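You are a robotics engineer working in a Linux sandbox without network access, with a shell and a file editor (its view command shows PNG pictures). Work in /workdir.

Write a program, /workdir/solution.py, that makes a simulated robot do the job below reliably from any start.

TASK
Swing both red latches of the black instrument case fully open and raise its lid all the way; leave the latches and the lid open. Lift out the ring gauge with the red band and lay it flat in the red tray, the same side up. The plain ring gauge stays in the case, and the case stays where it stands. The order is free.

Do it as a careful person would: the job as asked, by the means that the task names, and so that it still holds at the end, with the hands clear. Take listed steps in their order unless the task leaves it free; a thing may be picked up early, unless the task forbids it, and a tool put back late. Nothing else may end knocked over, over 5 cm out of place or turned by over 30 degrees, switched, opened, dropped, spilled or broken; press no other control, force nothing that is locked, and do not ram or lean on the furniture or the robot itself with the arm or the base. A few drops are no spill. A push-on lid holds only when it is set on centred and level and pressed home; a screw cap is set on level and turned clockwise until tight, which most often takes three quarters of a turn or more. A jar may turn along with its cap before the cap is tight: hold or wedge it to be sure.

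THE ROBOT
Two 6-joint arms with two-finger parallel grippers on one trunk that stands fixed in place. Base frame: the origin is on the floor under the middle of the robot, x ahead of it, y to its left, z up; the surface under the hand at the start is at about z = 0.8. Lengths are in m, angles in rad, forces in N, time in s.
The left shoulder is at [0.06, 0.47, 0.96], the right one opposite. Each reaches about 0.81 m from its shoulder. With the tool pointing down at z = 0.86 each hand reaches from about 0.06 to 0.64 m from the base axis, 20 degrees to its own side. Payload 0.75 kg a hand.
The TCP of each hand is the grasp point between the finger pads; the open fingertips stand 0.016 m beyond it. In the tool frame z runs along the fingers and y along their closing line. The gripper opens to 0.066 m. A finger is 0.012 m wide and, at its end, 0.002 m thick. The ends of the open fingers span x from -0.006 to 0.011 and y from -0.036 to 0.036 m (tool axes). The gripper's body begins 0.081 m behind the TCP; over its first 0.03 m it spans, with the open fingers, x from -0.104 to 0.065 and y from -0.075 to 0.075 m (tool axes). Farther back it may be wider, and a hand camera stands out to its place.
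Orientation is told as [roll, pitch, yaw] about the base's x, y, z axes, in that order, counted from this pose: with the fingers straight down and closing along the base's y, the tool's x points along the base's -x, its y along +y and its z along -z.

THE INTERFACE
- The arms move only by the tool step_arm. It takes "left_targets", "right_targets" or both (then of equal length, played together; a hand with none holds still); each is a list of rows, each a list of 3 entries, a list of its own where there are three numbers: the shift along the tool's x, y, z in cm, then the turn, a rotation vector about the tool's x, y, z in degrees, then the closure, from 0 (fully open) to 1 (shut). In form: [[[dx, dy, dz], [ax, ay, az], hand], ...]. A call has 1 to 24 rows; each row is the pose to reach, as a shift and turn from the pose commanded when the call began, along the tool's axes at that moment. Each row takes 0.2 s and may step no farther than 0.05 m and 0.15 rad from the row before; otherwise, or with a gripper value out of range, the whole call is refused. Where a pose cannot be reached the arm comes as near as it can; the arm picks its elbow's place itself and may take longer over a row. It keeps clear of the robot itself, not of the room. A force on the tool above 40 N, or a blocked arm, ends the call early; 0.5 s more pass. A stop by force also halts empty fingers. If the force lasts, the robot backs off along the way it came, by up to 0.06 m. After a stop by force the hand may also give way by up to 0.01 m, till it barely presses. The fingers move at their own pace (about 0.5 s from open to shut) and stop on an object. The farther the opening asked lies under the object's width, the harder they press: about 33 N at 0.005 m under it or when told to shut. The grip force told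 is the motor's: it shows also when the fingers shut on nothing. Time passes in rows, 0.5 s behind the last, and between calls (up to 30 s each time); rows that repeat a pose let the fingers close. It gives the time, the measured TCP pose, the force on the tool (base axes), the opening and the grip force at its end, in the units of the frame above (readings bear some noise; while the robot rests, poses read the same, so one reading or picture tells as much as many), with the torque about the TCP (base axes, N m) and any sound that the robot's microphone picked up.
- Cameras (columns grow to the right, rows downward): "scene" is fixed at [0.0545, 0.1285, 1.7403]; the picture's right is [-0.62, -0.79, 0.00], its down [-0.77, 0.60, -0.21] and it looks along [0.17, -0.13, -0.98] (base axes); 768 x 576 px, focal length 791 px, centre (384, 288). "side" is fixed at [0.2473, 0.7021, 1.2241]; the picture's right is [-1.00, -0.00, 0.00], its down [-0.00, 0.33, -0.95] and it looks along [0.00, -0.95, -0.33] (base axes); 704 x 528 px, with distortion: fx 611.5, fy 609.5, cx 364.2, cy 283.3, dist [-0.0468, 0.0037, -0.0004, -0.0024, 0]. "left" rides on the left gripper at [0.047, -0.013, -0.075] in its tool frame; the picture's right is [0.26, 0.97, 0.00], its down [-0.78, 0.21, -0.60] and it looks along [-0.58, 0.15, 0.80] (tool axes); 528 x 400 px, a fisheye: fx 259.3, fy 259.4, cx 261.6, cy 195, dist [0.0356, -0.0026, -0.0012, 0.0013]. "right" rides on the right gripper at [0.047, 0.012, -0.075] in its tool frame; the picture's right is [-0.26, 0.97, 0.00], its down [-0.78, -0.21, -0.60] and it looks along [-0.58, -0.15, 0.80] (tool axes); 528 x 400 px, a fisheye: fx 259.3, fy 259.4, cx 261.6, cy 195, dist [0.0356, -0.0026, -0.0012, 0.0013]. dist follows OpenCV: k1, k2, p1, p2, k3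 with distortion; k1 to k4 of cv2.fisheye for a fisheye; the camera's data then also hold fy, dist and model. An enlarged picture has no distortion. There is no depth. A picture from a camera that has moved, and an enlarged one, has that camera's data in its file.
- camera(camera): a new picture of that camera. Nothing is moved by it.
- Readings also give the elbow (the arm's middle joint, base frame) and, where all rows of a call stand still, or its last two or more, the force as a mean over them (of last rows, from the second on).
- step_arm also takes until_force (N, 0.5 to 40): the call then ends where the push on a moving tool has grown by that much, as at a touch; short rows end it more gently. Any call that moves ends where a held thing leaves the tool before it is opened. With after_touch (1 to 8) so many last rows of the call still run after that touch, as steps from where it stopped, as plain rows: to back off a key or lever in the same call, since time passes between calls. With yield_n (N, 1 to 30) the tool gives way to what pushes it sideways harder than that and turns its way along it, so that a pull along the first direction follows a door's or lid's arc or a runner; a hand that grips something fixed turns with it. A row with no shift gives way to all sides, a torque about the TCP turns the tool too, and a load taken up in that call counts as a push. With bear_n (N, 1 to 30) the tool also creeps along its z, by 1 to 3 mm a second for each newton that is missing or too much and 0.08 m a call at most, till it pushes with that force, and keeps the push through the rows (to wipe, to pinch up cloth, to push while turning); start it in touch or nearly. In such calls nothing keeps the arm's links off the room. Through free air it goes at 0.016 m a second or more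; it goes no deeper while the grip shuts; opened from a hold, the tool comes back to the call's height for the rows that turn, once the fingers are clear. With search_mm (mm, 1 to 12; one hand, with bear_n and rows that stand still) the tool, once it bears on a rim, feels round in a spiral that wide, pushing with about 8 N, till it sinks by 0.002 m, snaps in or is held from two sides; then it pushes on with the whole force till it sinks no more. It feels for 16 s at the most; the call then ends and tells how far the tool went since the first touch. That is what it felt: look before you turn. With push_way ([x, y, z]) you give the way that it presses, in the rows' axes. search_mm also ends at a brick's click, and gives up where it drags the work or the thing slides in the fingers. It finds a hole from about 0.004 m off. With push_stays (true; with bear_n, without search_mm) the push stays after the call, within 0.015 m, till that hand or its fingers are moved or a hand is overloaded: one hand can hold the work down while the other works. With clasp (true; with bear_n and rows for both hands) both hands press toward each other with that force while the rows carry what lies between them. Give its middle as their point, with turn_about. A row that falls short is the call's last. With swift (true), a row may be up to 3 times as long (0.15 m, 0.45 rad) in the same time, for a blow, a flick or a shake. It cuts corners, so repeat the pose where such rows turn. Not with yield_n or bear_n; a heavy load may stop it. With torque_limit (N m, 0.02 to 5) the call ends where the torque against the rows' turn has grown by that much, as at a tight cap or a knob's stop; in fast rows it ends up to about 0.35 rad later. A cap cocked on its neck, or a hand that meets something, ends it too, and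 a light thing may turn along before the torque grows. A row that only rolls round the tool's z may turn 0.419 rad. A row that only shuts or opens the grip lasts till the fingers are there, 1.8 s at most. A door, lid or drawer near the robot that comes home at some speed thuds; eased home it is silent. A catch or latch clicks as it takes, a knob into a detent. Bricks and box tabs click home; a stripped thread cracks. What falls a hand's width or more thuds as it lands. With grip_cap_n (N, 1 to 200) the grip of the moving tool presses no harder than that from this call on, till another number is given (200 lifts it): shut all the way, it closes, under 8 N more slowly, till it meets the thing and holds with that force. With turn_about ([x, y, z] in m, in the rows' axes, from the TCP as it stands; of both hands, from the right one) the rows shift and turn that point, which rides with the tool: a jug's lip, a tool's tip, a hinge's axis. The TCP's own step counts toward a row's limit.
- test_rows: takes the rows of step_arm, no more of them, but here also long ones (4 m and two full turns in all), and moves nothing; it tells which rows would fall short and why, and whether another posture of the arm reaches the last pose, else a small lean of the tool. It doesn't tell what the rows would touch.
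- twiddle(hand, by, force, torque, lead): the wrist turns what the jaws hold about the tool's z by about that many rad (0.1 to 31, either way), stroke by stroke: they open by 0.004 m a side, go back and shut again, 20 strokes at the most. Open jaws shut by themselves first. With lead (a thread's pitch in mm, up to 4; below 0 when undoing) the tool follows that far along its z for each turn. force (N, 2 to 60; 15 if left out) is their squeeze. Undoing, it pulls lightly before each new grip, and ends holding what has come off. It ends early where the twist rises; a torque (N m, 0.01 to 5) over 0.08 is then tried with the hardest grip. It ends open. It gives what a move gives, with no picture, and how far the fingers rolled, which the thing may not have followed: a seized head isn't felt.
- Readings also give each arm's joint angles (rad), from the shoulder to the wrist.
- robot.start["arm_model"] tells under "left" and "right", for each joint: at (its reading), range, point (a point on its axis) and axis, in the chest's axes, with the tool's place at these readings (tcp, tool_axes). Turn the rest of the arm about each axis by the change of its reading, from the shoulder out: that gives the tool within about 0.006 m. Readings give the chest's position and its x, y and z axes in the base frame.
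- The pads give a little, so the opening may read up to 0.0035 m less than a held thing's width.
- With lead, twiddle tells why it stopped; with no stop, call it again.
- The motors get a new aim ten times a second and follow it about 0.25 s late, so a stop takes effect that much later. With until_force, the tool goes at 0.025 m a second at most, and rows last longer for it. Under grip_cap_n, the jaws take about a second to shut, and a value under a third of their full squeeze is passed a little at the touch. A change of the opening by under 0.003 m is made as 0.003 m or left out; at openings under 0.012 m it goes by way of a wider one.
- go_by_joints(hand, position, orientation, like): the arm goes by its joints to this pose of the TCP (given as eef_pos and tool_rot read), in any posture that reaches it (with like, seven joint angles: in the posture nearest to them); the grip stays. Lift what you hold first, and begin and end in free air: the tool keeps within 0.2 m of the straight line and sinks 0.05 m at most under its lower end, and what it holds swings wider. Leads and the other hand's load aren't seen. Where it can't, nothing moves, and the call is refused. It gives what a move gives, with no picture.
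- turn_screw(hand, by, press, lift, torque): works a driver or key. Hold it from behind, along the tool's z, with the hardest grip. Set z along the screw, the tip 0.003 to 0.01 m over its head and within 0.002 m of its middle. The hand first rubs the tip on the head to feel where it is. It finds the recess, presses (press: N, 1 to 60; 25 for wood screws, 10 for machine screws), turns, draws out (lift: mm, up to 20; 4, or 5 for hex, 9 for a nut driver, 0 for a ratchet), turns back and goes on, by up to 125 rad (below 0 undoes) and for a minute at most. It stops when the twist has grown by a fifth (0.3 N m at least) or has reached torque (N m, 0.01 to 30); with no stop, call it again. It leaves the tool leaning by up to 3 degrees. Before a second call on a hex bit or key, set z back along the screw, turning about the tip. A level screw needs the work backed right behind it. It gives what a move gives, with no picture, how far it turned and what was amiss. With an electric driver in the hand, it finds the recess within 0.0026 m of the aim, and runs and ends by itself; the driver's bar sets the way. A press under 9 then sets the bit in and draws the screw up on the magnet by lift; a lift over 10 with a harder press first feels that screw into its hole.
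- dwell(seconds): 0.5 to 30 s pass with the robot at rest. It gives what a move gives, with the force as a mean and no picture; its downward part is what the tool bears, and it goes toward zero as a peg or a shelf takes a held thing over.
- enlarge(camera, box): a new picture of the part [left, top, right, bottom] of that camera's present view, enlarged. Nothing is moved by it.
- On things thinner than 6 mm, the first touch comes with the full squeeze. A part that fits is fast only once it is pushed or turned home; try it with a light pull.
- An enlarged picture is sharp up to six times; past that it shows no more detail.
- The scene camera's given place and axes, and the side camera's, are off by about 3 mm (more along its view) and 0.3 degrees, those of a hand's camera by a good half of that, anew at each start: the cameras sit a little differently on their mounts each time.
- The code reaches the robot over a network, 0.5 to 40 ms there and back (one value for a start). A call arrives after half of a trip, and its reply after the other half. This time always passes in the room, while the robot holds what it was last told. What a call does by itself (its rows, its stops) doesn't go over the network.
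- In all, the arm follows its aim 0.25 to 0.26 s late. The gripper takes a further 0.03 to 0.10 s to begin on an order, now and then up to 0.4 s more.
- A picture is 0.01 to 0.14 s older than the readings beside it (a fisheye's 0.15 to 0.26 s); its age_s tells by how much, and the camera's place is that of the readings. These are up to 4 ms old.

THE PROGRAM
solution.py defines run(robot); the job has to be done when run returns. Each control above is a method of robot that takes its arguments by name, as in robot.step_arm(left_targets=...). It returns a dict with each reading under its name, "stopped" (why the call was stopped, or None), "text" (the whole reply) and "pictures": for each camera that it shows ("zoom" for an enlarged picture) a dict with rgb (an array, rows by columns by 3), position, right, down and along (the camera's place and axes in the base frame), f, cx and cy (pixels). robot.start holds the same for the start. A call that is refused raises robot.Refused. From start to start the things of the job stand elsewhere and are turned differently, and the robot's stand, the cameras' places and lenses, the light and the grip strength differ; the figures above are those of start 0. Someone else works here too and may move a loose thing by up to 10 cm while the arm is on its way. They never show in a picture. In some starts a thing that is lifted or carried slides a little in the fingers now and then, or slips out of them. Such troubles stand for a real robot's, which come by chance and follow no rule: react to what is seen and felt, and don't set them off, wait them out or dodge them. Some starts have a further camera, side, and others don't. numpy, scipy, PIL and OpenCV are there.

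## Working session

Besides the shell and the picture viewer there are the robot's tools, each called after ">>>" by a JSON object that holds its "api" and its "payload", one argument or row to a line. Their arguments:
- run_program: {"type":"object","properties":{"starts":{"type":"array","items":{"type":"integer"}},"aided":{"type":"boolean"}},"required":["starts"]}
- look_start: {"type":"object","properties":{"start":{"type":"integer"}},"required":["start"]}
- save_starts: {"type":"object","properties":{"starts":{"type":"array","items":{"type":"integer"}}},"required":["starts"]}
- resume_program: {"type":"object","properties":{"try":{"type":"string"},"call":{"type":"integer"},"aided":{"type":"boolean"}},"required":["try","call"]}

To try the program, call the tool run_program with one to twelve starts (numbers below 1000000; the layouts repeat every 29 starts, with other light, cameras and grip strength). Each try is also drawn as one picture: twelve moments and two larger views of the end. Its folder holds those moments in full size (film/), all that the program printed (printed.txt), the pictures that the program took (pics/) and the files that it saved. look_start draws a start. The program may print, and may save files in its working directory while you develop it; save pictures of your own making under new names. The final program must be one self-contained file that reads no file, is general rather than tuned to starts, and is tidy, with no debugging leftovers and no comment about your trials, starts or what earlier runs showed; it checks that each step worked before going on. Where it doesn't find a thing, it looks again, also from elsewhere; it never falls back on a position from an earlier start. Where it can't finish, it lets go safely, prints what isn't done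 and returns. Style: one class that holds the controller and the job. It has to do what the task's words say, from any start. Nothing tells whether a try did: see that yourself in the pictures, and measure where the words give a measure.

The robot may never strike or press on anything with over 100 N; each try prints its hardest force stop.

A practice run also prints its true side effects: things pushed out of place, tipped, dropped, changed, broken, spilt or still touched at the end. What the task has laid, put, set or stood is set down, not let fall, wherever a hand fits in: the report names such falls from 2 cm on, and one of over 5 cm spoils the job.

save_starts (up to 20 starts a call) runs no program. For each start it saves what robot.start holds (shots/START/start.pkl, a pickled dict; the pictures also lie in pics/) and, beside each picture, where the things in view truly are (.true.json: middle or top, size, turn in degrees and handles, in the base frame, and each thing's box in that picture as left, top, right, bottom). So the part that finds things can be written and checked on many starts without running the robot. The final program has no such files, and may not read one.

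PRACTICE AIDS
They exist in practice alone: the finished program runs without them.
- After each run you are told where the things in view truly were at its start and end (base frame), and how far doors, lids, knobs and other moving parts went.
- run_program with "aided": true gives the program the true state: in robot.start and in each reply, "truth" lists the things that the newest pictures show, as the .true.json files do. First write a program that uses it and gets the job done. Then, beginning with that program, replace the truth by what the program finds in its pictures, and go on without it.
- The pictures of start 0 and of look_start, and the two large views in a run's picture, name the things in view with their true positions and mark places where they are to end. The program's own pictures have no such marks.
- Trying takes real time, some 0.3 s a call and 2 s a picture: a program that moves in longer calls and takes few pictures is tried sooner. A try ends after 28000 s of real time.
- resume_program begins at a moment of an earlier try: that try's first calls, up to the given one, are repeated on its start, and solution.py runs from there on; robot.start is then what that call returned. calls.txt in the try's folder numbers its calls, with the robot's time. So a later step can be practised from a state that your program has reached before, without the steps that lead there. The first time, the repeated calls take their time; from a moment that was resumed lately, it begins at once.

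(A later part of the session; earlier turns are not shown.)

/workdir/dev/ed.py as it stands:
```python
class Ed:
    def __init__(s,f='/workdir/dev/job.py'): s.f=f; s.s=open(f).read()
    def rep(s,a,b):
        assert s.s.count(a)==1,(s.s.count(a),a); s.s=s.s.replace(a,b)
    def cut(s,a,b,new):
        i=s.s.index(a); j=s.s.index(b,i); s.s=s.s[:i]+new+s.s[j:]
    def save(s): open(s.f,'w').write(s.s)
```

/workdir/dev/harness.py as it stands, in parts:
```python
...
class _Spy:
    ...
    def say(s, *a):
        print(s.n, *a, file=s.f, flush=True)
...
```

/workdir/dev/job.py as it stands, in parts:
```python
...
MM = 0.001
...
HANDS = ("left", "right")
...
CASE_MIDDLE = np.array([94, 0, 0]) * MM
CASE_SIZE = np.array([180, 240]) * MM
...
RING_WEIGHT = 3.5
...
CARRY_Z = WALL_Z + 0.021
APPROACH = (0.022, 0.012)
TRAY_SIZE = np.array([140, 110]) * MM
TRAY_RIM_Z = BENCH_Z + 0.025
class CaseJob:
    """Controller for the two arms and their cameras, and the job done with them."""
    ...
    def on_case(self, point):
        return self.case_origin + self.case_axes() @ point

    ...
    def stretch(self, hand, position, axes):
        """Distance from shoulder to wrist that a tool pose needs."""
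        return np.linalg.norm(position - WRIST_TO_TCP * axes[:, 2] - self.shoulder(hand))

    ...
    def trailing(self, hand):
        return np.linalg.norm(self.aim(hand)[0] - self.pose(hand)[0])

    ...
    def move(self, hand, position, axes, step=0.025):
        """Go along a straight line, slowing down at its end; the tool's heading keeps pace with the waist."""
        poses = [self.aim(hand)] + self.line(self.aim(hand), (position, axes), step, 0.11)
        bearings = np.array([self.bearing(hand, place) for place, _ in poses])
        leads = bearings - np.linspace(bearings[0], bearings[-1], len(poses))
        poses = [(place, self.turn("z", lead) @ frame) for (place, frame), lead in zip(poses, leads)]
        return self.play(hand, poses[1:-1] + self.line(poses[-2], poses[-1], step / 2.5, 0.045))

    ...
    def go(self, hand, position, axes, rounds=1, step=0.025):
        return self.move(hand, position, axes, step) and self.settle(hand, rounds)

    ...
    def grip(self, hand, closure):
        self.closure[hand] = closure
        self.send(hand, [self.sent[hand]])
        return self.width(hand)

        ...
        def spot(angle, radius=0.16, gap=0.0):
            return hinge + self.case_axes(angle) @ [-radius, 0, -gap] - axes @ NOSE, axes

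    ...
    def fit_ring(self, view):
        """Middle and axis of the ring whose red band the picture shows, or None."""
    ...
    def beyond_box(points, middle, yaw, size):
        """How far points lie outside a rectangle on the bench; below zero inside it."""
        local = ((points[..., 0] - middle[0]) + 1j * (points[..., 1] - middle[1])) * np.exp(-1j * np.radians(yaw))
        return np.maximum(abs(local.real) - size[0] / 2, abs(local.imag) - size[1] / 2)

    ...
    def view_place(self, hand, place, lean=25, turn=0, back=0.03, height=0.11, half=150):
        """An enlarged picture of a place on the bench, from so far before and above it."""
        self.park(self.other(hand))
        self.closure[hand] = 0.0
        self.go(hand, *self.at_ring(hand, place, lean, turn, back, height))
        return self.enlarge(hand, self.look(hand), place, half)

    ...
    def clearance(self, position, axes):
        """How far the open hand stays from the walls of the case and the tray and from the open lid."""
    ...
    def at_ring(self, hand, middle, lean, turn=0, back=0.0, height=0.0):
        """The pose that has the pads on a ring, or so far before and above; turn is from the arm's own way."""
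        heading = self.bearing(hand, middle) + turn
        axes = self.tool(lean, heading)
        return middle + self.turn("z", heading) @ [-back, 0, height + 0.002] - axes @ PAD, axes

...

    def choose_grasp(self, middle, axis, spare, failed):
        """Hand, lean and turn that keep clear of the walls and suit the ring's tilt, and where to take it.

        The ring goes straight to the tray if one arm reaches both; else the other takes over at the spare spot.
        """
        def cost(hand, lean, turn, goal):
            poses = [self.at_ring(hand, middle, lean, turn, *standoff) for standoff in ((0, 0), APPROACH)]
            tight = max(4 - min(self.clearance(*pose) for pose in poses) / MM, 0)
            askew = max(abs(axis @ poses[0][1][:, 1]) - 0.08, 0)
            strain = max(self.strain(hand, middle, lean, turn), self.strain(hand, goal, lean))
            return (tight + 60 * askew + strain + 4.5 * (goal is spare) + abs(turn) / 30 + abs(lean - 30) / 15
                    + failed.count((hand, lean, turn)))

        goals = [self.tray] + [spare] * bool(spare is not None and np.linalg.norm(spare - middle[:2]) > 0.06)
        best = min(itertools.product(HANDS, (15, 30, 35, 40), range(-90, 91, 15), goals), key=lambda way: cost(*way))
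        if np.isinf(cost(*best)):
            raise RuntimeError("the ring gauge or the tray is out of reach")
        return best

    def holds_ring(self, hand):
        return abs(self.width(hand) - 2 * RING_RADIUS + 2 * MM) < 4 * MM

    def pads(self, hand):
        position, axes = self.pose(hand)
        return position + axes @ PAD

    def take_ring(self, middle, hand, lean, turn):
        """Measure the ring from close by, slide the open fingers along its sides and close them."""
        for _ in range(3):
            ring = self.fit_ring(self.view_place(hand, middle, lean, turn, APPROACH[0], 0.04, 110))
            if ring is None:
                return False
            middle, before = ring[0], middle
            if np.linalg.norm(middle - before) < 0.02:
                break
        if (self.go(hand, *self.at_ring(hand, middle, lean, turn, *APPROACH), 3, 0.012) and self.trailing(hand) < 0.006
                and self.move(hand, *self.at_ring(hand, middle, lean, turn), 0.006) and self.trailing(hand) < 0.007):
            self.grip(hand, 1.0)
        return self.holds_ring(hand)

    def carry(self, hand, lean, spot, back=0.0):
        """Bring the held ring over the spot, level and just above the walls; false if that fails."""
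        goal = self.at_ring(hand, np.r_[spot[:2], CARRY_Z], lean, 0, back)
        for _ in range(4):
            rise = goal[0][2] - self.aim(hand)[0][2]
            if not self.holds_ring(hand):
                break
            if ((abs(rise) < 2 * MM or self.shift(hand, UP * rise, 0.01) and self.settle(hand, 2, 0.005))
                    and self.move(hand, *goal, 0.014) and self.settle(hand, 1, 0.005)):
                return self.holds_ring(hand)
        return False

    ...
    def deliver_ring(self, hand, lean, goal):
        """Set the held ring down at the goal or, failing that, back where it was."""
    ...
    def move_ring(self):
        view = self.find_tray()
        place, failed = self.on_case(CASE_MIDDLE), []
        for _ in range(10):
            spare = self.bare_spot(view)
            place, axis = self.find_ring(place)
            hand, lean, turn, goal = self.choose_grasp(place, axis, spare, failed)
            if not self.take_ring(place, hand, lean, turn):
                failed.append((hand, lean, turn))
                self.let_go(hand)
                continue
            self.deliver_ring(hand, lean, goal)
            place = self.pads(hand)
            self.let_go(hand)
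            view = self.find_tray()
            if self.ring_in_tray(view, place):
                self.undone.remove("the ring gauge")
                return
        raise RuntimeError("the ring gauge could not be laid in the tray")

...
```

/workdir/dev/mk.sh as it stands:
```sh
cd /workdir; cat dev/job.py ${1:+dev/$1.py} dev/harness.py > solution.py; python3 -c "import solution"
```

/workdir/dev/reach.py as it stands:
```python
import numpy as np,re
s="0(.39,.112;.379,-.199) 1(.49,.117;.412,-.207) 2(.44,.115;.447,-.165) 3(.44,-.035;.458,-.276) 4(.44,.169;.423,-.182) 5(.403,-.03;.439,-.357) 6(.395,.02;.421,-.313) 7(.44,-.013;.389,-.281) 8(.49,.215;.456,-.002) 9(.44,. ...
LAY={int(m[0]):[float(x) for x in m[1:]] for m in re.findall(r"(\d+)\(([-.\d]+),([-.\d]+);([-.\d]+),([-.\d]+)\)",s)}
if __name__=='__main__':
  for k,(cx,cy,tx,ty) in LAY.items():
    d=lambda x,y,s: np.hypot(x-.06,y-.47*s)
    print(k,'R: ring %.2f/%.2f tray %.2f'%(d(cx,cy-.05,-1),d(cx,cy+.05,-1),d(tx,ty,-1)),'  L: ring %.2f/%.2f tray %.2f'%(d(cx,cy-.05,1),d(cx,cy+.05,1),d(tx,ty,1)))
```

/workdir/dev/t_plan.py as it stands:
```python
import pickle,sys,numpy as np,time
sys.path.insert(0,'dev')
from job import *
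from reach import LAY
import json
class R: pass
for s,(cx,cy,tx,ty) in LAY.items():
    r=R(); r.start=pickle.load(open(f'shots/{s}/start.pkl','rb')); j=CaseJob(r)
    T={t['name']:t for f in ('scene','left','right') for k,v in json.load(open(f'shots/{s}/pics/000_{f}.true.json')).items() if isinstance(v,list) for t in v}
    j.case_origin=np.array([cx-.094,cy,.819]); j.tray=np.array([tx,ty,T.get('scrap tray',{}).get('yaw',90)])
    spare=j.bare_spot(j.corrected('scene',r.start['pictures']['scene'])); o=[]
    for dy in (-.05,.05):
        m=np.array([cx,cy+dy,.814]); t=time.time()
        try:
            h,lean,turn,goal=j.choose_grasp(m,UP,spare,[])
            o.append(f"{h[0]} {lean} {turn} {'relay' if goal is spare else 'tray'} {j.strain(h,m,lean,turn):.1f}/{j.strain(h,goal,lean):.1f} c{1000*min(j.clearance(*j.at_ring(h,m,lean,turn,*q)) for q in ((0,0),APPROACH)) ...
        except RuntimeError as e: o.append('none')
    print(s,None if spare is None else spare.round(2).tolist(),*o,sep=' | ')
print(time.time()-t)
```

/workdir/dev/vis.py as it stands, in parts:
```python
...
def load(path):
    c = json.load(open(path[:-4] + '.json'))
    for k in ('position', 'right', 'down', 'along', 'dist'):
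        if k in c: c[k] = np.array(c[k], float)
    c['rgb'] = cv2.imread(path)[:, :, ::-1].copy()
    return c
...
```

```bash
cd /workdir; cat > /tmp/e4.py <<'EOF'
import sys; sys.path.insert(0,'/workdir/dev')
from ed import Ed
e=Ed()
e.rep('''APPROACH = (0.022, 0.012)
''','''FROM_BEHIND, FROM_ABOVE = (0.022, 0.012), (0.006, 0.018)
''')
e.cut('''    def choose_grasp(''','''    def holds_ring(''','''    def choose_grasp(self, middle, axis, spare, failed):
        """Hand, lean, turn and approach that keep clear of the walls and suit the ring's tilt, and the goal.

        The ring goes straight to the tray if one arm reaches both; else the other takes over at the spare spot.
        """
        def cost(hand, lean, turn, approach, goal):
            poses = [self.at_ring(hand, middle, lean, turn, *standoff) for standoff in ((0, 0), approach)]
            tight = max(5 - min(self.clearance(*pose) for pose in poses) / MM, 0) ** 2 / 4
            askew = max(abs(axis @ poses[0][1][:, 1]) - 0.08, 0)
            strain = max(self.strain(hand, middle, lean, turn), self.strain(hand, goal, lean))
            tried = sum(30 / (15 + abs(turn - old_turn)) for old_hand, old_turn in failed if old_hand == hand)
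            return (tight + 60 * askew + strain + tried + abs(turn) / 30 + abs(lean - 30) / 15
                    + (approach == FROM_ABOVE) + 4.5 * (goal is spare))

        goals = [self.tray] + [spare] * bool(spare is not None and np.linalg.norm(spare - middle[:2]) > 0.06)
        ways = itertools.product(HANDS, (15, 25, 30, 35, 40), range(-90, 91, 15), (FROM_BEHIND, FROM_ABOVE), goals)
        best = min(ways, key=lambda way: cost(*way))
        if np.isinf(cost(*best)):
            raise RuntimeError("the ring gauge or the tray is out of reach")
        return best

''')
e.cut('''    def take_ring(''','''    def carry(''','''    def measure_ring(self, hand, middle, lean, turn):
        """The ring's middle as the hand sees it from close by, turned as it will grasp; or None."""
        for standoff in ((0.022, 0.04), (0.0, 0.065), (0.0, 0.1)):
            ring = self.fit_ring(self.view_place(hand, middle, lean, turn, *standoff, 110))
            if ring is not None:
                return ring[0]
        return None

    def take_ring(self, middle, hand, lean, turn, approach):
        """Measure the ring, slide the open fingers along its sides and close them."""
        for _ in range(3):
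            middle, before = self.measure_ring(hand, middle, lean, turn), middle
            if middle is None:
                return False
            if np.linalg.norm(middle - before) < 0.02:
                break
        if (self.go(hand, *self.at_ring(hand, middle, lean, turn, *approach), 3, 0.012) and self.trailing(hand) < 0.006
                and self.move(hand, *self.at_ring(hand, middle, lean, turn), 0.006) and self.trailing(hand) < 0.007):
            self.grip(hand, 1.0)
        return self.holds_ring(hand)

''')
e.rep('''            hand, lean, turn, goal = self.choose_grasp(place, axis, spare, failed)
            if not self.take_ring(place, hand, lean, turn):
                failed.append((hand, lean, turn))
''','''            hand, lean, turn, approach, goal = self.choose_grasp(place, axis, spare, failed)
            if not self.take_ring(place, hand, lean, turn, approach):
                failed.append((hand, turn))
''')
e.rep('''            self.deliver_ring(hand, lean, goal)
            place = self.pads(hand)
''','''            self.deliver_ring(hand, lean, goal)
            place, failed = self.pads(hand), []
''')
e.save()
t=Ed('/workdir/dev/t_plan.py')
t.rep("h,lean,turn,goal=","h,lean,turn,APPROACH,goal=")
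t.rep("{h[0]} {lean} {turn} ","{h[0]} {lean} {turn} {'A' if APPROACH==FROM_ABOVE else ''} ")
t.save()
EOF
python3 /tmp/e4.py; python3 dev/t_plan.py > /tmp/plan_after.txt; paste <(cut -d'|' -f1,3 /tmp/plan_before.txt) <(cut -d'|' -f3,4 /tmp/plan_after.txt)
```

```text
0 | r 35 0 tray 0.0/0.0 c5 	 r 35 0  tray 0.0/0.0 c5 | r 40 0  tray 6.4/0.0 c9
1 | r 40 0 tray 3.9/0.0 c3 	 r 40 0  tray 3.9/0.0 c3 | none
2 | r 40 0 tray 0.8/0.0 c3 	 r 40 0  tray 0.8/0.0 c3 | none
3 | r 30 0 tray 0.0/0.0 c4 	 r 30 0  tray 0.0/0.0 c4 | r 30 0  tray 0.0/0.0 c16
4 | l 30 0 relay 0.0/0.0 c16 	 l 30 0  relay 0.0/0.0 c16 | l 30 0  relay 0.0/0.0 c5
5 | r 30 0 tray 0.0/0.0 c5 	 r 30 0  tray 0.0/0.0 c5 | r 30 0  tray 0.0/0.0 c16
6 | r 30 0 tray 0.0/0.0 c5 	 r 30 0  tray 0.0/0.0 c5 | r 35 0  tray 0.3/0.0 c15
7 | r 30 0 tray 0.0/0.0 c4 	 r 30 0  tray 0.0/0.0 c4 | r 35 0  tray 0.1/0.0 c13
8 | l 30 0 tray 0.0/0.1 c16 	 l 30 0  tray 0.0/0.1 c16 | l 30 0  tray 0.0/0.1 c7
9 | r 30 0 tray 0.0/0.0 c5 	 r 30 0  tray 0.0/0.0 c5 | r 40 0  tray 0.5/0.0 c9
10 | r 35 0 tray 0.1/0.0 c4 	 r 35 0  tray 0.1/0.0 c4 | r 40 0  tray 6.4/0.0 c9
11 | r 40 0 tray 0.8/0.0 c3 	 r 40 0  tray 0.8/0.0 c3 | none
12 | r 30 0 tray 0.6/0.0 c4 	 r 30 0  tray 0.6/0.0 c4 | r 40 0  tray 4.9/0.0 c9
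13 | r 40 0 tray 0.9/0.0 c3 	 r 40 0  tray 0.9/0.0 c3 | none
14 | l 35 0 relay 0.0/0.0 c13 	 l 35 0  relay 0.0/0.0 c13 | l 35 0  relay 0.0/0.0 c5
15 | r 30 0 tray 0.0/0.0 c5 	 r 30 0  tray 0.0/0.0 c5 | r 35 0  tray 0.3/0.0 c15
16 | r 30 0 tray 0.0/0.0 c4 	 r 30 0  tray 0.0/0.0 c4 | r 30 0  tray 0.0/0.0 c16
17 | l 40 0 tray 0.0/0.0 c11 	 l 40 0  tray 0.0/0.0 c11 | l 35 0  tray 0.0/0.4 c4
18 | r 30 0 tray 0.0/0.0 c5 	 r 30 0  tray 0.0/0.0 c5 | r 40 0  tray 2.9/0.0 c9
19 | r 30 0 tray 0.0/0.0 c4 	 r 30 0  tray 0.0/0.0 c4 | r 40 0  tray 3.8/0.0 c9
20 | r 30 0 tray 0.0/0.0 c4 	 r 30 0  tray 0.0/0.0 c4 | r 30 0  tray 0.0/0.0 c16
21 | l 30 0 relay 0.0/0.0 c16 	 l 30 0  relay 0.0/0.0 c16 | l 30 0  relay 0.0/0.0 c5
22 | r 35 0 tray 0.0/0.0 c4 	 r 35 0  tray 0.0/0.0 c4 | r 40 0  tray 5.6/0.0 c9
23 | r 30 0 tray 0.0/0.0 c5 	 r 30 0  tray 0.0/0.0 c5 | r 40 0  tray 0.0/0.0 c9
24 | r 30 0 tray 0.0/0.0 c5 	 r 30 0  tray 0.0/0.0 c5 | r 40 0  tray 1.3/0.0 c9
25 | r 30 0 tray 0.0/0.0 c4 	 r 30 0  tray 0.0/0.0 c4 | r 30 0  tray 0.0/0.0 c16
26 | r 35 0 tray 0.0/0.0 c4 	 r 35 0  tray 0.0/0.0 c4 | r 40 0  tray 6.0/0.0 c9
27 | r 30 0 tray 0.0/0.0 c5 	 r 30 0  tray 0.0/0.0 c5 | r 30 0  tray 0.0/0.0 c16
28 | r 30 0 tray 0.0/0.0 c5 	 r 30 0  tray 0.0/0.0 c5 | r 30 0  tray 0.0/0.0 c16
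0.03426027297973633	0.08558225631713867
```

```bash
cd /workdir; cat > /tmp/e5.py <<'EOF'
import sys; sys.path.insert(0,'/workdir/dev')
from ed import Ed
e=Ed()
e.rep('''            cost = max(self.strain(hand, spot, 15) for hand in HANDS) + np.ptp(colours, axis=1).max() / 10
''','''            stretch = max(self.stretch(hand, *self.at_ring(hand, np.r_[spot, CARRY_Z], 30)) for hand in HANDS)
            cost = 100 * stretch + np.ptp(colours, axis=1).max() / 10
''')
e.save()
EOF
python3 /tmp/e5.py; python3 dev/t_plan.py | cut -c1-110 | grep -E "relay|none"; cat > dev/e_drop.py <<'EOF'


_deliver = CaseJob.deliver_ring
def _drop(self, hand, lean, goal):
    if getattr(self, 'dropped', False): return _deliver(self, hand, lean, goal)
    self.dropped = True
    start = self.pads(hand); self.load[hand] = RING_WEIGHT
    rng = np.random.default_rng(int(self.now['time'] * 10))
    mid = np.minimum((start[:2] + goal[:2]) / 2, [start[0], np.inf])
    path = np.r_[np.linspace(start[:2], mid, 60), np.linspace(mid, goal[:2], 60)]
    if goal is self.tray and rng.random() < 0.45: d = self.beyond_box(path, self.tray, self.tray[2], TRAY_SIZE)
    else: d = self.beyond_box(path, self.on_case(CASE_MIDDLE), self.case_yaw, CASE_SIZE)
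    off = rng.uniform(-0.022, 0.022); spot = path[np.argmin(abs(d - off))]
    self.carry(hand, lean, spot); self.grip(hand, 0.0); self.robot.say('DROP', round(off * 1000), spot)
CaseJob.deliver_ring = _drop
EOF
sh dev/mk.sh e_drop
```

```text
1 | [0.43, -0.07] | l 40 0  relay 0.0/0.0 c9 | l 40 30  relay 0.0/0.0 c9
2 | None | r 40 0  tray 0.8/0.0 c3 | none
4 | [0.41, -0.01] | l 30 0  relay 0.0/0.0 c16 | l 30 0  relay 0.0/0.0 c5
11 | None | r 40 0  tray 0.8/0.0 c3 | none
13 | None | r 40 0  tray 0.9/0.0 c3 | none
14 | [0.47, 0.0] | l 35 0  relay 0.0/0.0 c13 | l 35 0  relay 0.0/0.0 c5
21 | [0.41, -0.02] | l 30 0  relay 0.0/0.0 c16 | l 30 0  relay 0.0/0.0 c5
```

```bash
cd /workdir; cat > /tmp/e6.py <<'EOF'
import sys; sys.path.insert(0,'/workdir/dev')
from ed import Ed
e=Ed()
e.rep('''        """The bare spot between the case and the tray that suits both arms best, or None."""''','''        """The bare spot on the way to the tray, clear of all walls, that suits both arms best, or None."""''')
e.rep('''            cost = 100 * stretch + np.ptp(colours, axis=1).max() / 10
            if (cost < least and self.beyond_box(spot, self.tray, self.tray[2], TRAY_SIZE) > 0.05
                    and self.beyond_box(spot, self.on_case(CASE_MIDDLE), self.case_yaw, CASE_SIZE) > 0.05):
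''','''            from_case = self.beyond_box(spot, self.on_case(CASE_MIDDLE), self.case_yaw, CASE_SIZE)
            from_tray = self.beyond_box(spot, self.tray, self.tray[2], TRAY_SIZE)
            cost = 100 * stretch + np.ptp(colours, axis=1).max() / 10 + 20 * (from_case < 0)
            if cost < least and min(abs(from_case), from_tray) > 0.05:
''')
e.rep('np.linspace(self.on_case(CASE_MIDDLE / 2)[:2], self.tray[:2], 40)','np.linspace(self.on_case(0.65 * CASE_MIDDLE)[:2], self.tray[:2], 40)')
e.save()
EOF
python3 /tmp/e6.py; python3 dev/t_plan.py | cut -c1-110 | grep -E "relay|none"; sh dev/mk.sh e_drop
```

```text
0 | [0.36, 0.05] | r 35 0  tray 0.0/0.0 c5 | l 30 0  relay 0.0/0.0 c4
1 | [0.43, -0.07] | l 40 0  relay 0.0/0.3 c9 | l 40 30  relay 0.0/0.3 c9
2 | [0.42, 0.05] | r 40 0  tray 0.8/0.0 c3 | l 30 0  relay 0.0/0.0 c5
4 | [0.42, -0.01] | l 30 0  relay 0.0/0.0 c16 | l 30 0  relay 0.0/0.0 c5
11 | [0.51, -0.0] | r 40 0  tray 0.8/0.0 c3 | l 40 -30  relay 0.4/0.4 c5
12 | [0.46, -0.0] | r 30 0  tray 0.6/0.0 c4 | l 30 0  relay 0.0/0.0 c4
13 | [0.4, 0.07] | r 40 0  tray 0.9/0.0 c3 | l 30 0  relay 0.0/0.0 c5
14 | [0.48, 0.0] | l 35 0  relay 0.0/0.0 c13 | l 35 0  relay 0.0/0.0 c5
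21 | [0.41, -0.02] | l 30 0  relay 0.0/0.0 c16 | l 30 0  relay 0.0/0.0 c5
22 | [0.46, -0.0] | r 35 0  tray 0.0/0.0 c4 | l 30 0  relay 0.0/0.0 c4
```

>>> {"api": "run_program", "payload": {
  "starts": [42,44,45,46,48,51,52,55],
  "aided": true
}}

```text
start 42: the program ran to its end; ended at 225 s after 154 calls; force stops 0; side effects: none; picture: runs/027_start42/film.png
truly, at the start (base frame, m): left case latch middle [0.341, 0.209, 0.836], turned to 0.0 degrees (shut 0.0, open 80.0); right case latch middle [0.341, 0.025, 0.836], turned to 0.0 degrees (shut 0.0, open 80.0); instrument case lid middle [0.44, 0.117, 0.85], turned to -0.0 degrees (shut 0.0, open 100.0); scrap tray middle [0.382, -0.185, 0.812], turned 114.0 degrees; instrument case middle [0.433, 0.117, 0.818], turned -90.0 degrees; plain impact blank middle [0.4, 0.355, 0.809], turned -86.0 degrees; plain impact blank middle [0.44, 0.355, 0.809], turned -87.0 degrees; notching machine clamp lever middle [0.69, 0.235, 1.023], turned to 0.0 degrees (shut 0.0, open 70.0); projector lamp switch middle [0.535, -0.25, 0.86], turned to -0.0 degrees (shut 0.0, open 70.0); plain impact blank middle [0.48, 0.355, 0.809], turned -88.0 degrees; steel specimen tray middle [0.44, 0.4, 0.808], turned -90.0 degrees; notched impact bar middle [0.4, 0.445, 0.809], turned -89.0 degrees; notching ram middle [0.743, 0.18, 1.163], slid to 0.0 (shut 0.0, open 0.12); notched impact bar middle [0.44, 0.445, 0.809], turned -92.0 degrees
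truly, at the end (base frame, m): left case latch middle [0.335, 0.203, 0.817], turned to 80.0 degrees (shut 0.0, open 80.0); right case latch middle [0.336, 0.019, 0.817], turned to 80.0 degrees (shut 0.0, open 80.0); instrument case lid middle [0.567, 0.113, 0.923], turned to 99.8 degrees (shut 0.0, open 100.0); red-banded ring gauge middle [0.378, -0.187, 0.813], turned -145.0 degrees; scrap tray middle [0.382, -0.186, 0.812], turned 113.0 degrees; notched impact bar middle [0.4, 0.445, 0.809], turned -89.0 degrees; plain impact blank middle [0.4, 0.355, 0.809], turned -86.0 degrees; notched impact bar middle [0.44, 0.445, 0.809], turned -92.0 degrees; steel specimen tray middle [0.44, 0.4, 0.808], turned -90.0 degrees; plain impact blank middle [0.44, 0.355, 0.809], turned -87.0 degrees; notched impact bar middle [0.48, 0.445, 0.809], turned -94.0 degrees; plain impact blank middle [0.48, 0.355, 0.809], turned -88.0 degrees; test order middle [0.46, -0.55, 0.8], its own corners [[0.348, -0.487, 0.801], [0.363, -0.635, 0.8], [0.572, -0.613, 0.8], [0.557, -0.465, 0.8]], 100% lying open; projector focus dial middle [0.535, -0.33, 0.86], turned to -0.0 degrees (shut 0.0, open 200.0); projector lamp switch middle [0.535, -0.25, 0.86], turned to -0.0 degrees (shut 0.0, open 70.0); thread ring gauge middle [0.447, 0.162, 0.814], turned -88.0 degrees
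truly, parts that move: left case latch turns from 0 (shut) to 80 (open) degrees: 0 at the start, 0 to 80 on the way, 80 at the end; right case latch turns from 0 (shut) to 80 (open) degrees: 0 at the start, 0 to 80 on the way, 80 at the end; instrument case lid turns from 0 (shut) to 100 (open) degrees: -0 at the start, -0 to 99.8 on the way, 99.8 at the end; notching machine clamp lever turns from 0 (shut) to 70 (open) degrees: 0 at the start, 0 to 0 on the way, 0 at the end; projector lamp switch turns from 0 (shut) to 70 (open) degrees: -0 at the start, -0 to -0 on the way, -0 at the end; notching ram slides from 0 (shut) to 120 (open) mm: 0 at the start, 0 to 0 on the way, 0 at the end; projector focus dial turns from 0 (shut) to 200 (open) degrees: -0 at the start, -0 to -0 on the way, -0 at the end; cooling bath power switch turns from 0 (shut) to 70 (open) degrees: -0 at the start, -0 to -0 on the way, -0 at the end
The job is done.

start 44: the program ran to its end; ended at 1143 s after 828 calls; force stops 0; side effects: master nogo tipped; master nogo doesn't lie flat; picture: runs/027_start44/film.png
truly, at the start (base frame, m): left case latch middle [0.296, 0.112, 0.836], turned to 0.0 degrees (shut 0.0, open 80.0); right case latch middle [0.296, -0.072, 0.836], turned to 0.0 degrees (shut 0.0, open 80.0); instrument case lid middle [0.395, 0.02, 0.85], turned to -0.0 degrees (shut 0.0, open 100.0); red-banded ring gauge middle [0.395, -0.03, 0.814], turned -88.0 degrees; scrap tray middle [0.388, -0.207, 0.812], turned -136.0 degrees; instrument case middle [0.388, 0.02, 0.818], turned -90.0 degrees; projector lamp switch middle [0.535, -0.2, 0.86], turned to -0.0 degrees (shut 0.0, open 70.0); projector focus dial middle [0.535, -0.28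, 0.86], turned to -0.0 degrees (shut 0.0, open 200.0); plain impact blank middle [0.4, 0.405, 0.809], turned -86.0 degrees
truly, at the end (base frame, m): left case latch middle [0.289, 0.11, 0.817], turned to 80.0 degrees (shut 0.0, open 80.0); right case latch middle [0.288, -0.074, 0.817], turned to 80.0 degrees (shut 0.0, open 80.0); instrument case lid middle [0.52, 0.017, 0.923], turned to 100.0 degrees (shut 0.0, open 100.0); red-banded ring gauge middle [0.392, -0.086, 0.835], turned -93.0 degrees; scrap tray middle [0.388, -0.207, 0.812], turned -136.0 degrees; plain impact blank middle [0.4, 0.405, 0.809], turned -86.0 degrees; notched impact bar middle [0.4, 0.495, 0.809], turned -89.0 degrees; plain impact blank middle [0.44, 0.405, 0.809], turned -87.0 degrees; steel specimen tray middle [0.44, 0.45, 0.808], turned -90.0 degrees; notched impact bar middle [0.44, 0.495, 0.809], turned -92.0 degrees; test order middle [0.46, -0.5, 0.8], its own corners [[0.348, -0.437, 0.801], [0.363, -0.585, 0.8], [0.572, -0.563, 0.8], [0.557, -0.415, 0.8]], 100% lying open; plain impact blank middle [0.48, 0.405, 0.809], turned -88.0 degrees; notched impact bar middle [0.48, 0.495, 0.809], turned -94.0 degrees; projector focus dial middle [0.535, -0.28, 0.86], turned to -0.0 degrees (shut 0.0, open 200.0); cooling bath power switch middle [0.555, 0.56, 0.865], turned to -0.0 degrees (shut 0.0, open 70.0); projector lamp switch middle [0.535, -0.2, 0.86], turned to -0.0 degrees (shut 0.0, open 70.0)
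truly, parts that move: left case latch turns from 0 (shut) to 80 (open) degrees: 0 at the start, 0 to 80 on the way, 80 at the end; right case latch turns from 0 (shut) to 80 (open) degrees: 0 at the start, 0 to 80 on the way, 80 at the end; instrument case lid turns from 0 (shut) to 100 (open) degrees: -0 at the start, -0 to 100 on the way, 100 at the end; projector lamp switch turns from 0 (shut) to 70 (open) degrees: -0 at the start, -0 to -0 on the way, -0 at the end; projector focus dial turns from 0 (shut) to 200 (open) degrees: -0 at the start, -0 to -0 on the way, -0 at the end; cooling bath power switch turns from 0 (shut) to 70 (open) degrees: -0 at the start, -0 to -0 on the way, -0 at the end; middle window bench drawer slides from 0 (shut) to 380 (open) mm: 0 at the start, 0 to 0 on the way, 0 at the end; right window bench top drawer slides from 0 (shut) to 380 (open) mm: 0 at the start, 0 to 0 on the way, 0 at the end
Stopped: the ring gauge could not be laid in the tray
Not done: the ring gauge

start 45: the program ran to its end; ended at 184 s after 132 calls; force stops 0; side effects: none; picture: runs/027_start45/film.png
truly, at the start (base frame, m): left case latch middle [0.341, 0.031, 0.836], turned to 0.0 degrees (shut 0.0, open 80.0); right case latch middle [0.341, -0.153, 0.836], turned to 0.0 degrees (shut 0.0, open 80.0); instrument case lid middle [0.44, -0.061, 0.85], turned to -0.0 degrees (shut 0.0, open 100.0); red-banded ring gauge middle [0.44, -0.111, 0.814], turned -88.0 degrees; scrap tray middle [0.439, -0.252, 0.812], turned -1.0 degrees; instrument case middle [0.433, -0.061, 0.818], turned -90.0 degrees; projector lamp switch middle [0.535, -0.2, 0.86], turned to -0.0 degrees (shut 0.0, open 70.0); projector focus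 dial middle [0.535, -0.28, 0.86], turned to -0.0 degrees (shut 0.0, open 200.0)
truly, at the end (base frame, m): left case latch middle [0.329, 0.049, 0.817], turned to 80.0 degrees (shut 0.0, open 80.0); right case latch middle [0.308, -0.134, 0.817], turned to 80.0 degrees (shut 0.0, open 80.0); instrument case lid middle [0.549, -0.069, 0.923], turned to 100.0 degrees (shut 0.0, open 100.0); red-banded ring gauge middle [0.42, -0.289, 0.813], turned -69.0 degrees; scrap tray middle [0.437, -0.281, 0.812], turned 1.0 degrees; plain impact blank middle [0.4, 0.405, 0.809], turned -86.0 degrees; notched impact bar middle [0.4, 0.495, 0.809], turned -89.0 degrees; plain impact blank middle [0.44, 0.405, 0.809], turned -87.0 degrees; steel specimen tray middle [0.44, 0.45, 0.808], turned -90.0 degrees; notched impact bar middle [0.44, 0.495, 0.809], turned -92.0 degrees; plain impact blank middle [0.48, 0.405, 0.809], turned -88.0 degrees; test order middle [0.46, -0.5, 0.8], its own corners [[0.348, -0.437, 0.801], [0.363, -0.585, 0.8], [0.572, -0.563, 0.8], [0.557, -0.415, 0.8]], 100% lying open; notched impact bar middle [0.48, 0.495, 0.809], turned -94.0 degrees; projector focus dial middle [0.535, -0.28, 0.86], turned to -0.0 degrees (shut 0.0, open 200.0); cooling bath power switch middle [0.555, 0.56, 0.865], turned to -0.0 degrees (shut 0.0, open 70.0); projector lamp switch middle [0.535, -0.2, 0.86], turned to -0.0 degrees (shut 0.0, open 70.0)
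truly, parts that move: left case latch turns from 0 (shut) to 80 (open) degrees: 0 at the start, 0 to 80 on the way, 80 at the end; right case latch turns from 0 (shut) to 80 (open) degrees: 0 at the start, 0 to 80 on the way, 80 at the end; instrument case lid turns from 0 (shut) to 100 (open) degrees: -0 at the start, -0 to 100 on the way, 100 at the end; projector lamp switch turns from 0 (shut) to 70 (open) degrees: -0 at the start, -0 to -0 on the way, -0 at the end; projector focus dial turns from 0 (shut) to 200 (open) degrees: -0 at the start, -0 to -0 on the way, -0 at the end; cooling bath power switch turns from 0 (shut) to 70 (open) degrees: -0 at the start, -0 to -0 on the way, -0 at the end; middle window bench drawer slides from 0 (shut) to 380 (open) mm: 0 at the start, 0 to 0 on the way, 0 at the end; notching clamp jaw slides from 0 (shut) to 13 (open) mm: 0 at the start, 0 to 0 on the way, 0 at the end
The job is done.

start 46: the program ran to its end; ended at 196 s after 138 calls; force stops 0; side effects: none; picture: runs/027_start46/film.png
truly, at the start (base frame, m): left case latch middle [0.341, 0.233, 0.836], turned to 0.0 degrees (shut 0.0, open 80.0); right case latch middle [0.341, 0.049, 0.836], turned to 0.0 degrees (shut 0.0, open 80.0); instrument case lid middle [0.44, 0.141, 0.85], turned to -0.0 degrees (shut 0.0, open 100.0); scrap tray middle [0.382, -0.079, 0.812], turned 179.0 degrees; test order middle [0.46, -0.45, 0.8], its own corners [[0.348, -0.387, 0.801], [0.363, -0.535, 0.8], [0.572, -0.513, 0.8], [0.557, -0.365, 0.8]], 100% lying open; instrument case middle [0.433, 0.141, 0.818], turned -90.0 degrees; notching machine clamp lever middle [0.69, 0.335, 1.023], turned to 0.0 degrees (shut 0.0, open 70.0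); plain impact blank middle [0.4, 0.455, 0.809], turned -86.0 degrees; plain impact blank middle [0.44, 0.455, 0.809], turned -87.0 degrees; notching ram middle [0.743, 0.28, 1.163], slid to 0.0 (shut 0.0, open 0.12); notching clamp jaw middle [0.699, 0.28, 0.978], slid to 0.0 (shut 0.0, open 0.013); plain impact blank middle [0.48, 0.455, 0.809], turned -88.0 degrees; projector stage wheel middle [0.64, -0.469, 0.871], turned to 0.0 degrees (shut -360.0, open 360.0); projector focus dial middle [0.535, -0.23, 0.86], turned to -0.0 degrees (shut 0.0, open 200.0); steel specimen tray middle [0.44, 0.5, 0.808], turned -90.0 degrees
truly, at the end (base frame, m): left case latch middle [0.34, 0.226, 0.817], turned to 80.0 degrees (shut 0.0, open 80.0); right case latch middle [0.342, 0.042, 0.817], turned to 80.0 degrees (shut 0.0, open 80.0); instrument case lid middle [0.573, 0.136, 0.923], turned to 100.0 degrees (shut 0.0, open 100.0); red-banded ring gauge middle [0.408, -0.08, 0.813], turned -118.0 degrees; scrap tray middle [0.383, -0.09, 0.812], turned 176.0 degrees; plain impact blank middle [0.4, 0.455, 0.809], turned -86.0 degrees; notched impact bar middle [0.4, 0.545, 0.809], turned -89.0 degrees; plain impact blank middle [0.44, 0.455, 0.809], turned -87.0 degrees; steel specimen tray middle [0.44, 0.5, 0.808], turned -90.0 degrees; test order middle [0.46, -0.45, 0.8], its own corners [[0.348, -0.387, 0.801], [0.363, -0.535, 0.8], [0.572, -0.513, 0.8], [0.557, -0.365, 0.8]], 100% lying open; notched impact bar middle [0.44, 0.545, 0.809], turned -92.0 degrees; plain impact blank middle [0.48, 0.455, 0.809], turned -88.0 degrees; notched impact bar middle [0.48, 0.545, 0.809], turned -94.0 degrees; thread ring gauge middle [0.452, 0.184, 0.814], turned -87.0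 degrees; projector focus dial middle [0.535, -0.23, 0.86], turned to -0.0 degrees (shut 0.0, open 200.0)
truly, parts that move: left case latch turns from 0 (shut) to 80 (open) degrees: 0 at the start, 0 to 80 on the way, 80 at the end; right case latch turns from 0 (shut) to 80 (open) degrees: 0 at the start, 0 to 80 on the way, 80 at the end; instrument case lid turns from 0 (shut) to 100 (open) degrees: -0 at the start, -0 to 100 on the way, 100 at the end; notching machine clamp lever turns from 0 (shut) to 70 (open) degrees: 0 at the start, 0 to 0 on the way, 0 at the end; notching ram slides from 0 (shut) to 120 (open) mm: 0 at the start, 0 to 0 on the way, 0 at the end; notching clamp jaw slides from 0 (shut) to 13 (open) mm: 0 at the start, 0 to 0 on the way, 0 at the end; projector stage wheel turns from -360 (shut) to 360 (open) degrees: 0 at the start, 0 to 0 on the way, 0 at the end; projector focus dial turns from 0 (shut) to 200 (open) degrees: -0 at the start, -0 to -0 on the way, -0 at the end
The job is done.

start 48: the program ran to its end; ended at 581 s after 421 calls; force stops 11, the hardest at 50 N; side effects: master nogo tipped; master nogo doesn't lie flat; picture: runs/027_start48/film.png
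truly, at the start (base frame, m): left case latch middle [0.385, 0.112, 0.836], turned to 0.0 degrees (shut 0.0, open 80.0); right case latch middle [0.385, -0.072, 0.836], turned to 0.0 degrees (shut 0.0, open 80.0); instrument case lid middle [0.484, 0.02, 0.85], turned to -0.0 degrees (shut 0.0, open 100.0); red-banded ring gauge middle [0.484, -0.03, 0.814], turned -88.0 degrees; scrap tray middle [0.46, -0.285, 0.812], turned 132.0 degrees; instrument case middle [0.477, 0.02, 0.818], turned -90.0 degrees; projector lamp switch middle [0.535, -0.2, 0.86], turned to -0.0 degrees (shut 0.0, open 70.0); projector focus dial middle [0.535, -0.28, 0.86], turned to -0.0 degrees (shut 0.0, open 200.0)
truly, at the end (base frame, m): left case latch middle [0.381, 0.118, 0.817], turned to 80.0 degrees (shut 0.0, open 80.0); right case latch middle [0.376, -0.066, 0.817], turned to 80.0 degrees (shut 0.0, open 80.0); instrument case lid middle [0.61, 0.02, 0.923], turned to 100.0 degrees (shut 0.0, open 100.0); red-banded ring gauge middle [0.48, -0.117, 0.827], turned -113.0 degrees; scrap tray middle [0.46, -0.285, 0.812], turned 132.0 degrees; plain impact blank middle [0.4, 0.405, 0.809], turned -86.0 degrees; notched impact bar middle [0.4, 0.495, 0.809], turned -89.0 degrees; plain impact blank middle [0.44, 0.405, 0.809], turned -87.0 degrees; steel specimen tray middle [0.44, 0.45, 0.808], turned -90.0 degrees; notched impact bar middle [0.44, 0.495, 0.809], turned -92.0 degrees; plain impact blank middle [0.48, 0.405, 0.809], turned -88.0 degrees; notched impact bar middle [0.48, 0.495, 0.809], turned -94.0 degrees; test order middle [0.46, -0.5, 0.8], its own corners [[0.348, -0.437, 0.801], [0.363, -0.585, 0.8], [0.572, -0.563, 0.8], [0.557, -0.415, 0.8]], 100%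 lying open; cooling bath power switch middle [0.555, 0.56, 0.865], turned to -0.0 degrees (shut 0.0, open 70.0); projector focus dial middle [0.535, -0.28, 0.86], turned to -0.0 degrees (shut 0.0, open 200.0)
truly, parts that move: left case latch turns from 0 (shut) to 80 (open) degrees: 0 at the start, 0 to 80 on the way, 80 at the end; right case latch turns from 0 (shut) to 80 (open) degrees: 0 at the start, 0 to 80 on the way, 80 at the end; instrument case lid turns from 0 (shut) to 100 (open) degrees: -0 at the start, -0 to 100 on the way, 100 at the end; projector lamp switch turns from 0 (shut) to 70 (open) degrees: -0 at the start, -0 to -0 on the way, -0 at the end; projector focus dial turns from 0 (shut) to 200 (open) degrees: -0 at the start, -0 to -0 on the way, -0 at the end; cooling bath power switch turns from 0 (shut) to 70 (open) degrees: -0 at the start, -0 to -0 on the way, -0 at the end; projector stage slides from -10 (shut) to 10 (open) mm: 0 at the start, 0 to 0 on the way, 0 at the end; right window bench top drawer slides from 0 (shut) to 380 (open) mm: 0 at the start, 0 to 0 on the way, 0 at the end
Stopped: the ring gauge could not be laid in the tray
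Not done: the ring gauge

start 51: the program ran to its end; ended at 194 s after 130 calls; force stops 0; side effects: red-banded ring gauge was let fall 4 cm into its place; picture: runs/027_start51/film.png
truly, at the start (base frame, m): left case latch middle [0.391, 0.131, 0.836], turned to 0.0 degrees (shut 0.0, open 80.0); right case latch middle [0.391, -0.053, 0.836], turned to 0.0 degrees (shut 0.0, open 80.0); instrument case lid middle [0.49, 0.039, 0.85], turned to -0.0 degrees (shut 0.0, open 100.0); red-banded ring gauge middle [0.49, -0.011, 0.814], turned -88.0 degrees; scrap tray middle [0.456, -0.217, 0.812], turned 7.0 degrees; instrument case middle [0.483, 0.039, 0.818], turned -90.0 degrees; plain impact blank middle [0.45, 0.355, 0.809], turned -86.0 degrees; projector lamp switch middle [0.585, -0.25, 0.86], turned to -0.0 degrees (shut 0.0, open 70.0); plain impact blank middle [0.49, 0.355, 0.809], turned -87.0 degrees
truly, at the end (base frame, m): left case latch middle [0.387, 0.133, 0.817], turned to 80.0 degrees (shut 0.0, open 80.0); right case latch middle [0.386, -0.051, 0.817], turned to 80.0 degrees (shut 0.0, open 80.0); instrument case lid middle [0.618, 0.04, 0.923], turned to 100.0 degrees (shut 0.0, open 100.0); red-banded ring gauge middle [0.474, -0.202, 0.813], turned -101.0 degrees; scrap tray middle [0.457, -0.219, 0.812], turned 7.0 degrees; notched impact bar middle [0.45, 0.445, 0.809], turned -89.0 degrees; plain impact blank middle [0.45, 0.355, 0.809], turned -86.0 degrees; notched impact bar middle [0.49, 0.445, 0.809], turned -92.0 degrees; steel specimen tray middle [0.49, 0.4, 0.808], turned -90.0 degrees; plain impact blank middle [0.49, 0.355, 0.809], turned -87.0 degrees; notched impact bar middle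 [0.53, 0.445, 0.809], turned -94.0 degrees; plain impact blank middle [0.53, 0.355, 0.809], turned -88.0 degrees; test order middle [0.51, -0.55, 0.8], its own corners [[0.398, -0.487, 0.801], [0.413, -0.635, 0.8], [0.622, -0.613, 0.8], [0.607, -0.465, 0.8]], 100% lying open; projector focus dial middle [0.585, -0.33, 0.86], turned to -0.0 degrees (shut 0.0, open 200.0)
truly, parts that move: left case latch turns from 0 (shut) to 80 (open) degrees: 0 at the start, 0 to 80 on the way, 80 at the end; right case latch turns from 0 (shut) to 80 (open) degrees: 0 at the start, 0 to 80 on the way, 80 at the end; instrument case lid turns from 0 (shut) to 100 (open) degrees: -0 at the start, -0 to 100 on the way, 100 at the end; projector lamp switch turns from 0 (shut) to 70 (open) degrees: -0 at the start, -0 to -0 on the way, -0 at the end; projector focus dial turns from 0 (shut) to 200 (open) degrees: -0 at the start, -0 to -0 on the way, -0 at the end; middle window bench drawer slides from 0 (shut) to 380 (open) mm: 0 at the start, 0 to 0 on the way, 0 at the end; notching machine wheel turns from 0 (shut) to 720 (open) degrees: 0 at the start, 0 to 0 on the way, 0 at the end; right window bench top drawer slides from 0 (shut) to 380 (open) mm: 0 at the start, 0 to 0 on the way, 0 at the end
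The job is done.

start 52: the program ran to its end; ended at 194 s after 133 calls; force stops 0; side effects: none; picture: runs/027_start52/film.png
truly, at the start (base frame, m): left case latch middle [0.291, 0.117, 0.836], turned to 0.0 degrees (shut 0.0, open 80.0); right case latch middle [0.291, -0.067, 0.836], turned to 0.0 degrees (shut 0.0, open 80.0); instrument case lid middle [0.39, 0.025, 0.85], turned to -0.0 degrees (shut 0.0, open 100.0); scrap tray middle [0.36, -0.277, 0.812], turned -94.0 degrees; instrument case middle [0.383, 0.025, 0.818], turned -90.0 degrees; projector lamp switch middle [0.485, -0.15, 0.86], turned to -0.0 degrees (shut 0.0, open 70.0); projector focus dial middle [0.485, -0.23, 0.86], turned to -0.0 degrees (shut 0.0, open 200.0); notching machine clamp lever middle [0.64, 0.335, 1.023], turned to 0.0 degrees (shut 0.0, open 70.0); notching machine wheel middle [0.66, 0.154, 0.923], turned to 0.0 degrees (shut 0.0, open 720.0)
truly, at the end (base frame, m): left case latch middle [0.287, 0.117, 0.817], turned to 80.0 degrees (shut 0.0, open 80.0); right case latch middle [0.287, -0.067, 0.817], turned to 80.0 degrees (shut 0.0, open 80.0); instrument case lid middle [0.519, 0.025, 0.923], turned to 100.0 degrees (shut 0.0, open 100.0); red-banded ring gauge middle [0.378, -0.235, 0.813], turned -113.0 degrees; scrap tray middle [0.36, -0.269, 0.812], turned -94.0 degrees; plain impact blank middle [0.35, 0.455, 0.809], turned -86.0 degrees; plain impact blank middle [0.39, 0.455, 0.809], turned -87.0 degrees; steel specimen tray middle [0.39, 0.5, 0.808], turned -90.0 degrees; test order middle [0.41, -0.45, 0.8], its own corners [[0.298, -0.387, 0.801], [0.313, -0.535, 0.8], [0.522, -0.513, 0.8], [0.507, -0.365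, 0.8]], 100% lying open; notched impact bar middle [0.39, 0.545, 0.809], turned -92.0 degrees; plain impact blank middle [0.43, 0.455, 0.809], turned -88.0 degrees; projector focus dial middle [0.485, -0.23, 0.86], turned to -0.0 degrees (shut 0.0, open 200.0); projector stage wheel middle [0.59, -0.469, 0.871], turned to 0.0 degrees (shut -360.0, open 360.0)
truly, parts that move: left case latch turns from 0 (shut) to 80 (open) degrees: 0 at the start, 0 to 80 on the way, 80 at the end; right case latch turns from 0 (shut) to 80 (open) degrees: 0 at the start, 0 to 80 on the way, 80 at the end; instrument case lid turns from 0 (shut) to 100 (open) degrees: -0 at the start, -0 to 100 on the way, 100 at the end; projector lamp switch turns from 0 (shut) to 70 (open) degrees: -0 at the start, -0 to -0 on the way, -0 at the end; projector focus dial turns from 0 (shut) to 200 (open) degrees: -0 at the start, -0 to -0 on the way, -0 at the end; notching machine clamp lever turns from 0 (shut) to 70 (open) degrees: 0 at the start, 0 to 0 on the way, 0 at the end; notching machine wheel turns from 0 (shut) to 720 (open) degrees: 0 at the start, 0 to 0 on the way, 0 at the end; cooling bath power switch turns from 0 (shut) to 70 (open) degrees: -0 at the start, -0 to -0 on the way, -0 at the end
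The job is done.

start 55: the program ran to its end; ended at 801 s after 561 calls; force stops 0; side effects: master nogo tipped; master nogo doesn't lie flat; picture: runs/027_start55/film.png
truly, at the start (base frame, m): left case latch middle [0.341, 0.17, 0.836], turned to 0.0 degrees (shut 0.0, open 80.0); right case latch middle [0.341, -0.014, 0.836], turned to 0.0 degrees (shut 0.0, open 80.0); instrument case lid middle [0.44, 0.078, 0.85], turned to -0.0 degrees (shut 0.0, open 100.0); scrap tray middle [0.454, -0.28, 0.812], turned -21.0 degrees; thread ring gauge middle [0.44, 0.128, 0.814], turned -88.0 degrees; instrument case middle [0.433, 0.078, 0.818], turned -90.0 degrees; plain impact blank middle [0.4, 0.305, 0.809], turned -86.0 degrees; plain impact blank middle [0.44, 0.305, 0.809], turned -87.0 degrees; plain impact blank middle [0.48, 0.305, 0.809], turned -88.0 degrees; steel specimen tray middle [0.44, 0.35, 0.808], turned -90.0 degrees; notching machine clamp lever middle [0.69, 0.185, 1.023], turned to 0.0 degrees (shut 0.0, open 70.0); notched impact bar middle [0.4, 0.395, 0.809], turned -89.0 degrees; notched impact bar middle [0.44, 0.395, 0.809], turned -92.0 degrees; notched impact bar middle [0.48, 0.395, 0.809], turned -94.0 degrees; projector lamp switch middle [0.535, -0.3, 0.86], turned to -0.0 degrees (shut 0.0, open 70.0); notching ram middle [0.743, 0.13, 1.163], slid to 0.0 (shut 0.0, open 0.12)
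truly, at the end (base frame, m): left case latch middle [0.334, 0.169, 0.817], turned to 80.0 degrees (shut 0.0, open 80.0); right case latch middle [0.334, -0.015, 0.817], turned to 80.0 degrees (shut 0.0, open 80.0); instrument case lid middle [0.566, 0.077, 0.923], turned to 100.0 degrees (shut 0.0, open 100.0); red-banded ring gauge middle [0.447, -0.069, 0.83], turned 180.0 degrees; scrap tray middle [0.454, -0.28, 0.812], turned -21.0 degrees; notched impact bar middle [0.4, 0.395, 0.809], turned -89.0 degrees; plain impact blank middle [0.4, 0.305, 0.809], turned -86.0 degrees; notched impact bar middle [0.44, 0.395, 0.809], turned -92.0 degrees; steel specimen tray middle [0.44, 0.35, 0.808], turned -90.0 degrees; plain impact blank middle [0.44, 0.305, 0.809], turned -87.0 degrees; notched impact bar middle [0.48, 0.395, 0.809], turned -94.0 degrees; projector focus dial middle [0.535, -0.38, 0.86], turned to -0.0 degrees (shut 0.0, open 200.0); plain impact blank middle [0.48, 0.305, 0.809], turned -88.0 degrees; cooling bath power switch middle [0.555, 0.46, 0.865], turned to -0.0 degrees (shut 0.0, open 70.0); projector lamp switch middle [0.535, -0.3, 0.86], turned to -0.0 degrees (shut 0.0, open 70.0); test order middle [0.46, -0.6, 0.8], its own corners [[0.348, -0.537, 0.801], [0.363, -0.685, 0.8], [0.572, -0.663, 0.8], [0.557, -0.515, 0.8]], 100% lying open
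truly, parts that move: left case latch turns from 0 (shut) to 80 (open) degrees: 0 at the start, 0 to 80 on the way, 80 at the end; right case latch turns from 0 (shut) to 80 (open) degrees: 0 at the start, 0 to 80 on the way, 80 at the end; instrument case lid turns from 0 (shut) to 100 (open) degrees: -0 at the start, -0 to 100 on the way, 100 at the end; notching machine clamp lever turns from 0 (shut) to 70 (open) degrees: 0 at the start, 0 to 0 on the way, 0 at the end; projector lamp switch turns from 0 (shut) to 70 (open) degrees: -0 at the start, -0 to -0 on the way, -0 at the end; notching ram slides from 0 (shut) to 120 (open) mm: 0 at the start, 0 to 0 on the way, 0 at the end; cooling bath temperature dial turns from 0 (shut) to 120 (open) degrees: -0 at the start, -0 to -0 on the way, -0 at the end; projector focus dial turns from 0 (shut) to 200 (open) degrees: -0 at the start, -0 to -0 on the way, -0 at the end
Stopped: the ring gauge with the red band was not found
Not done: the ring gauge
```

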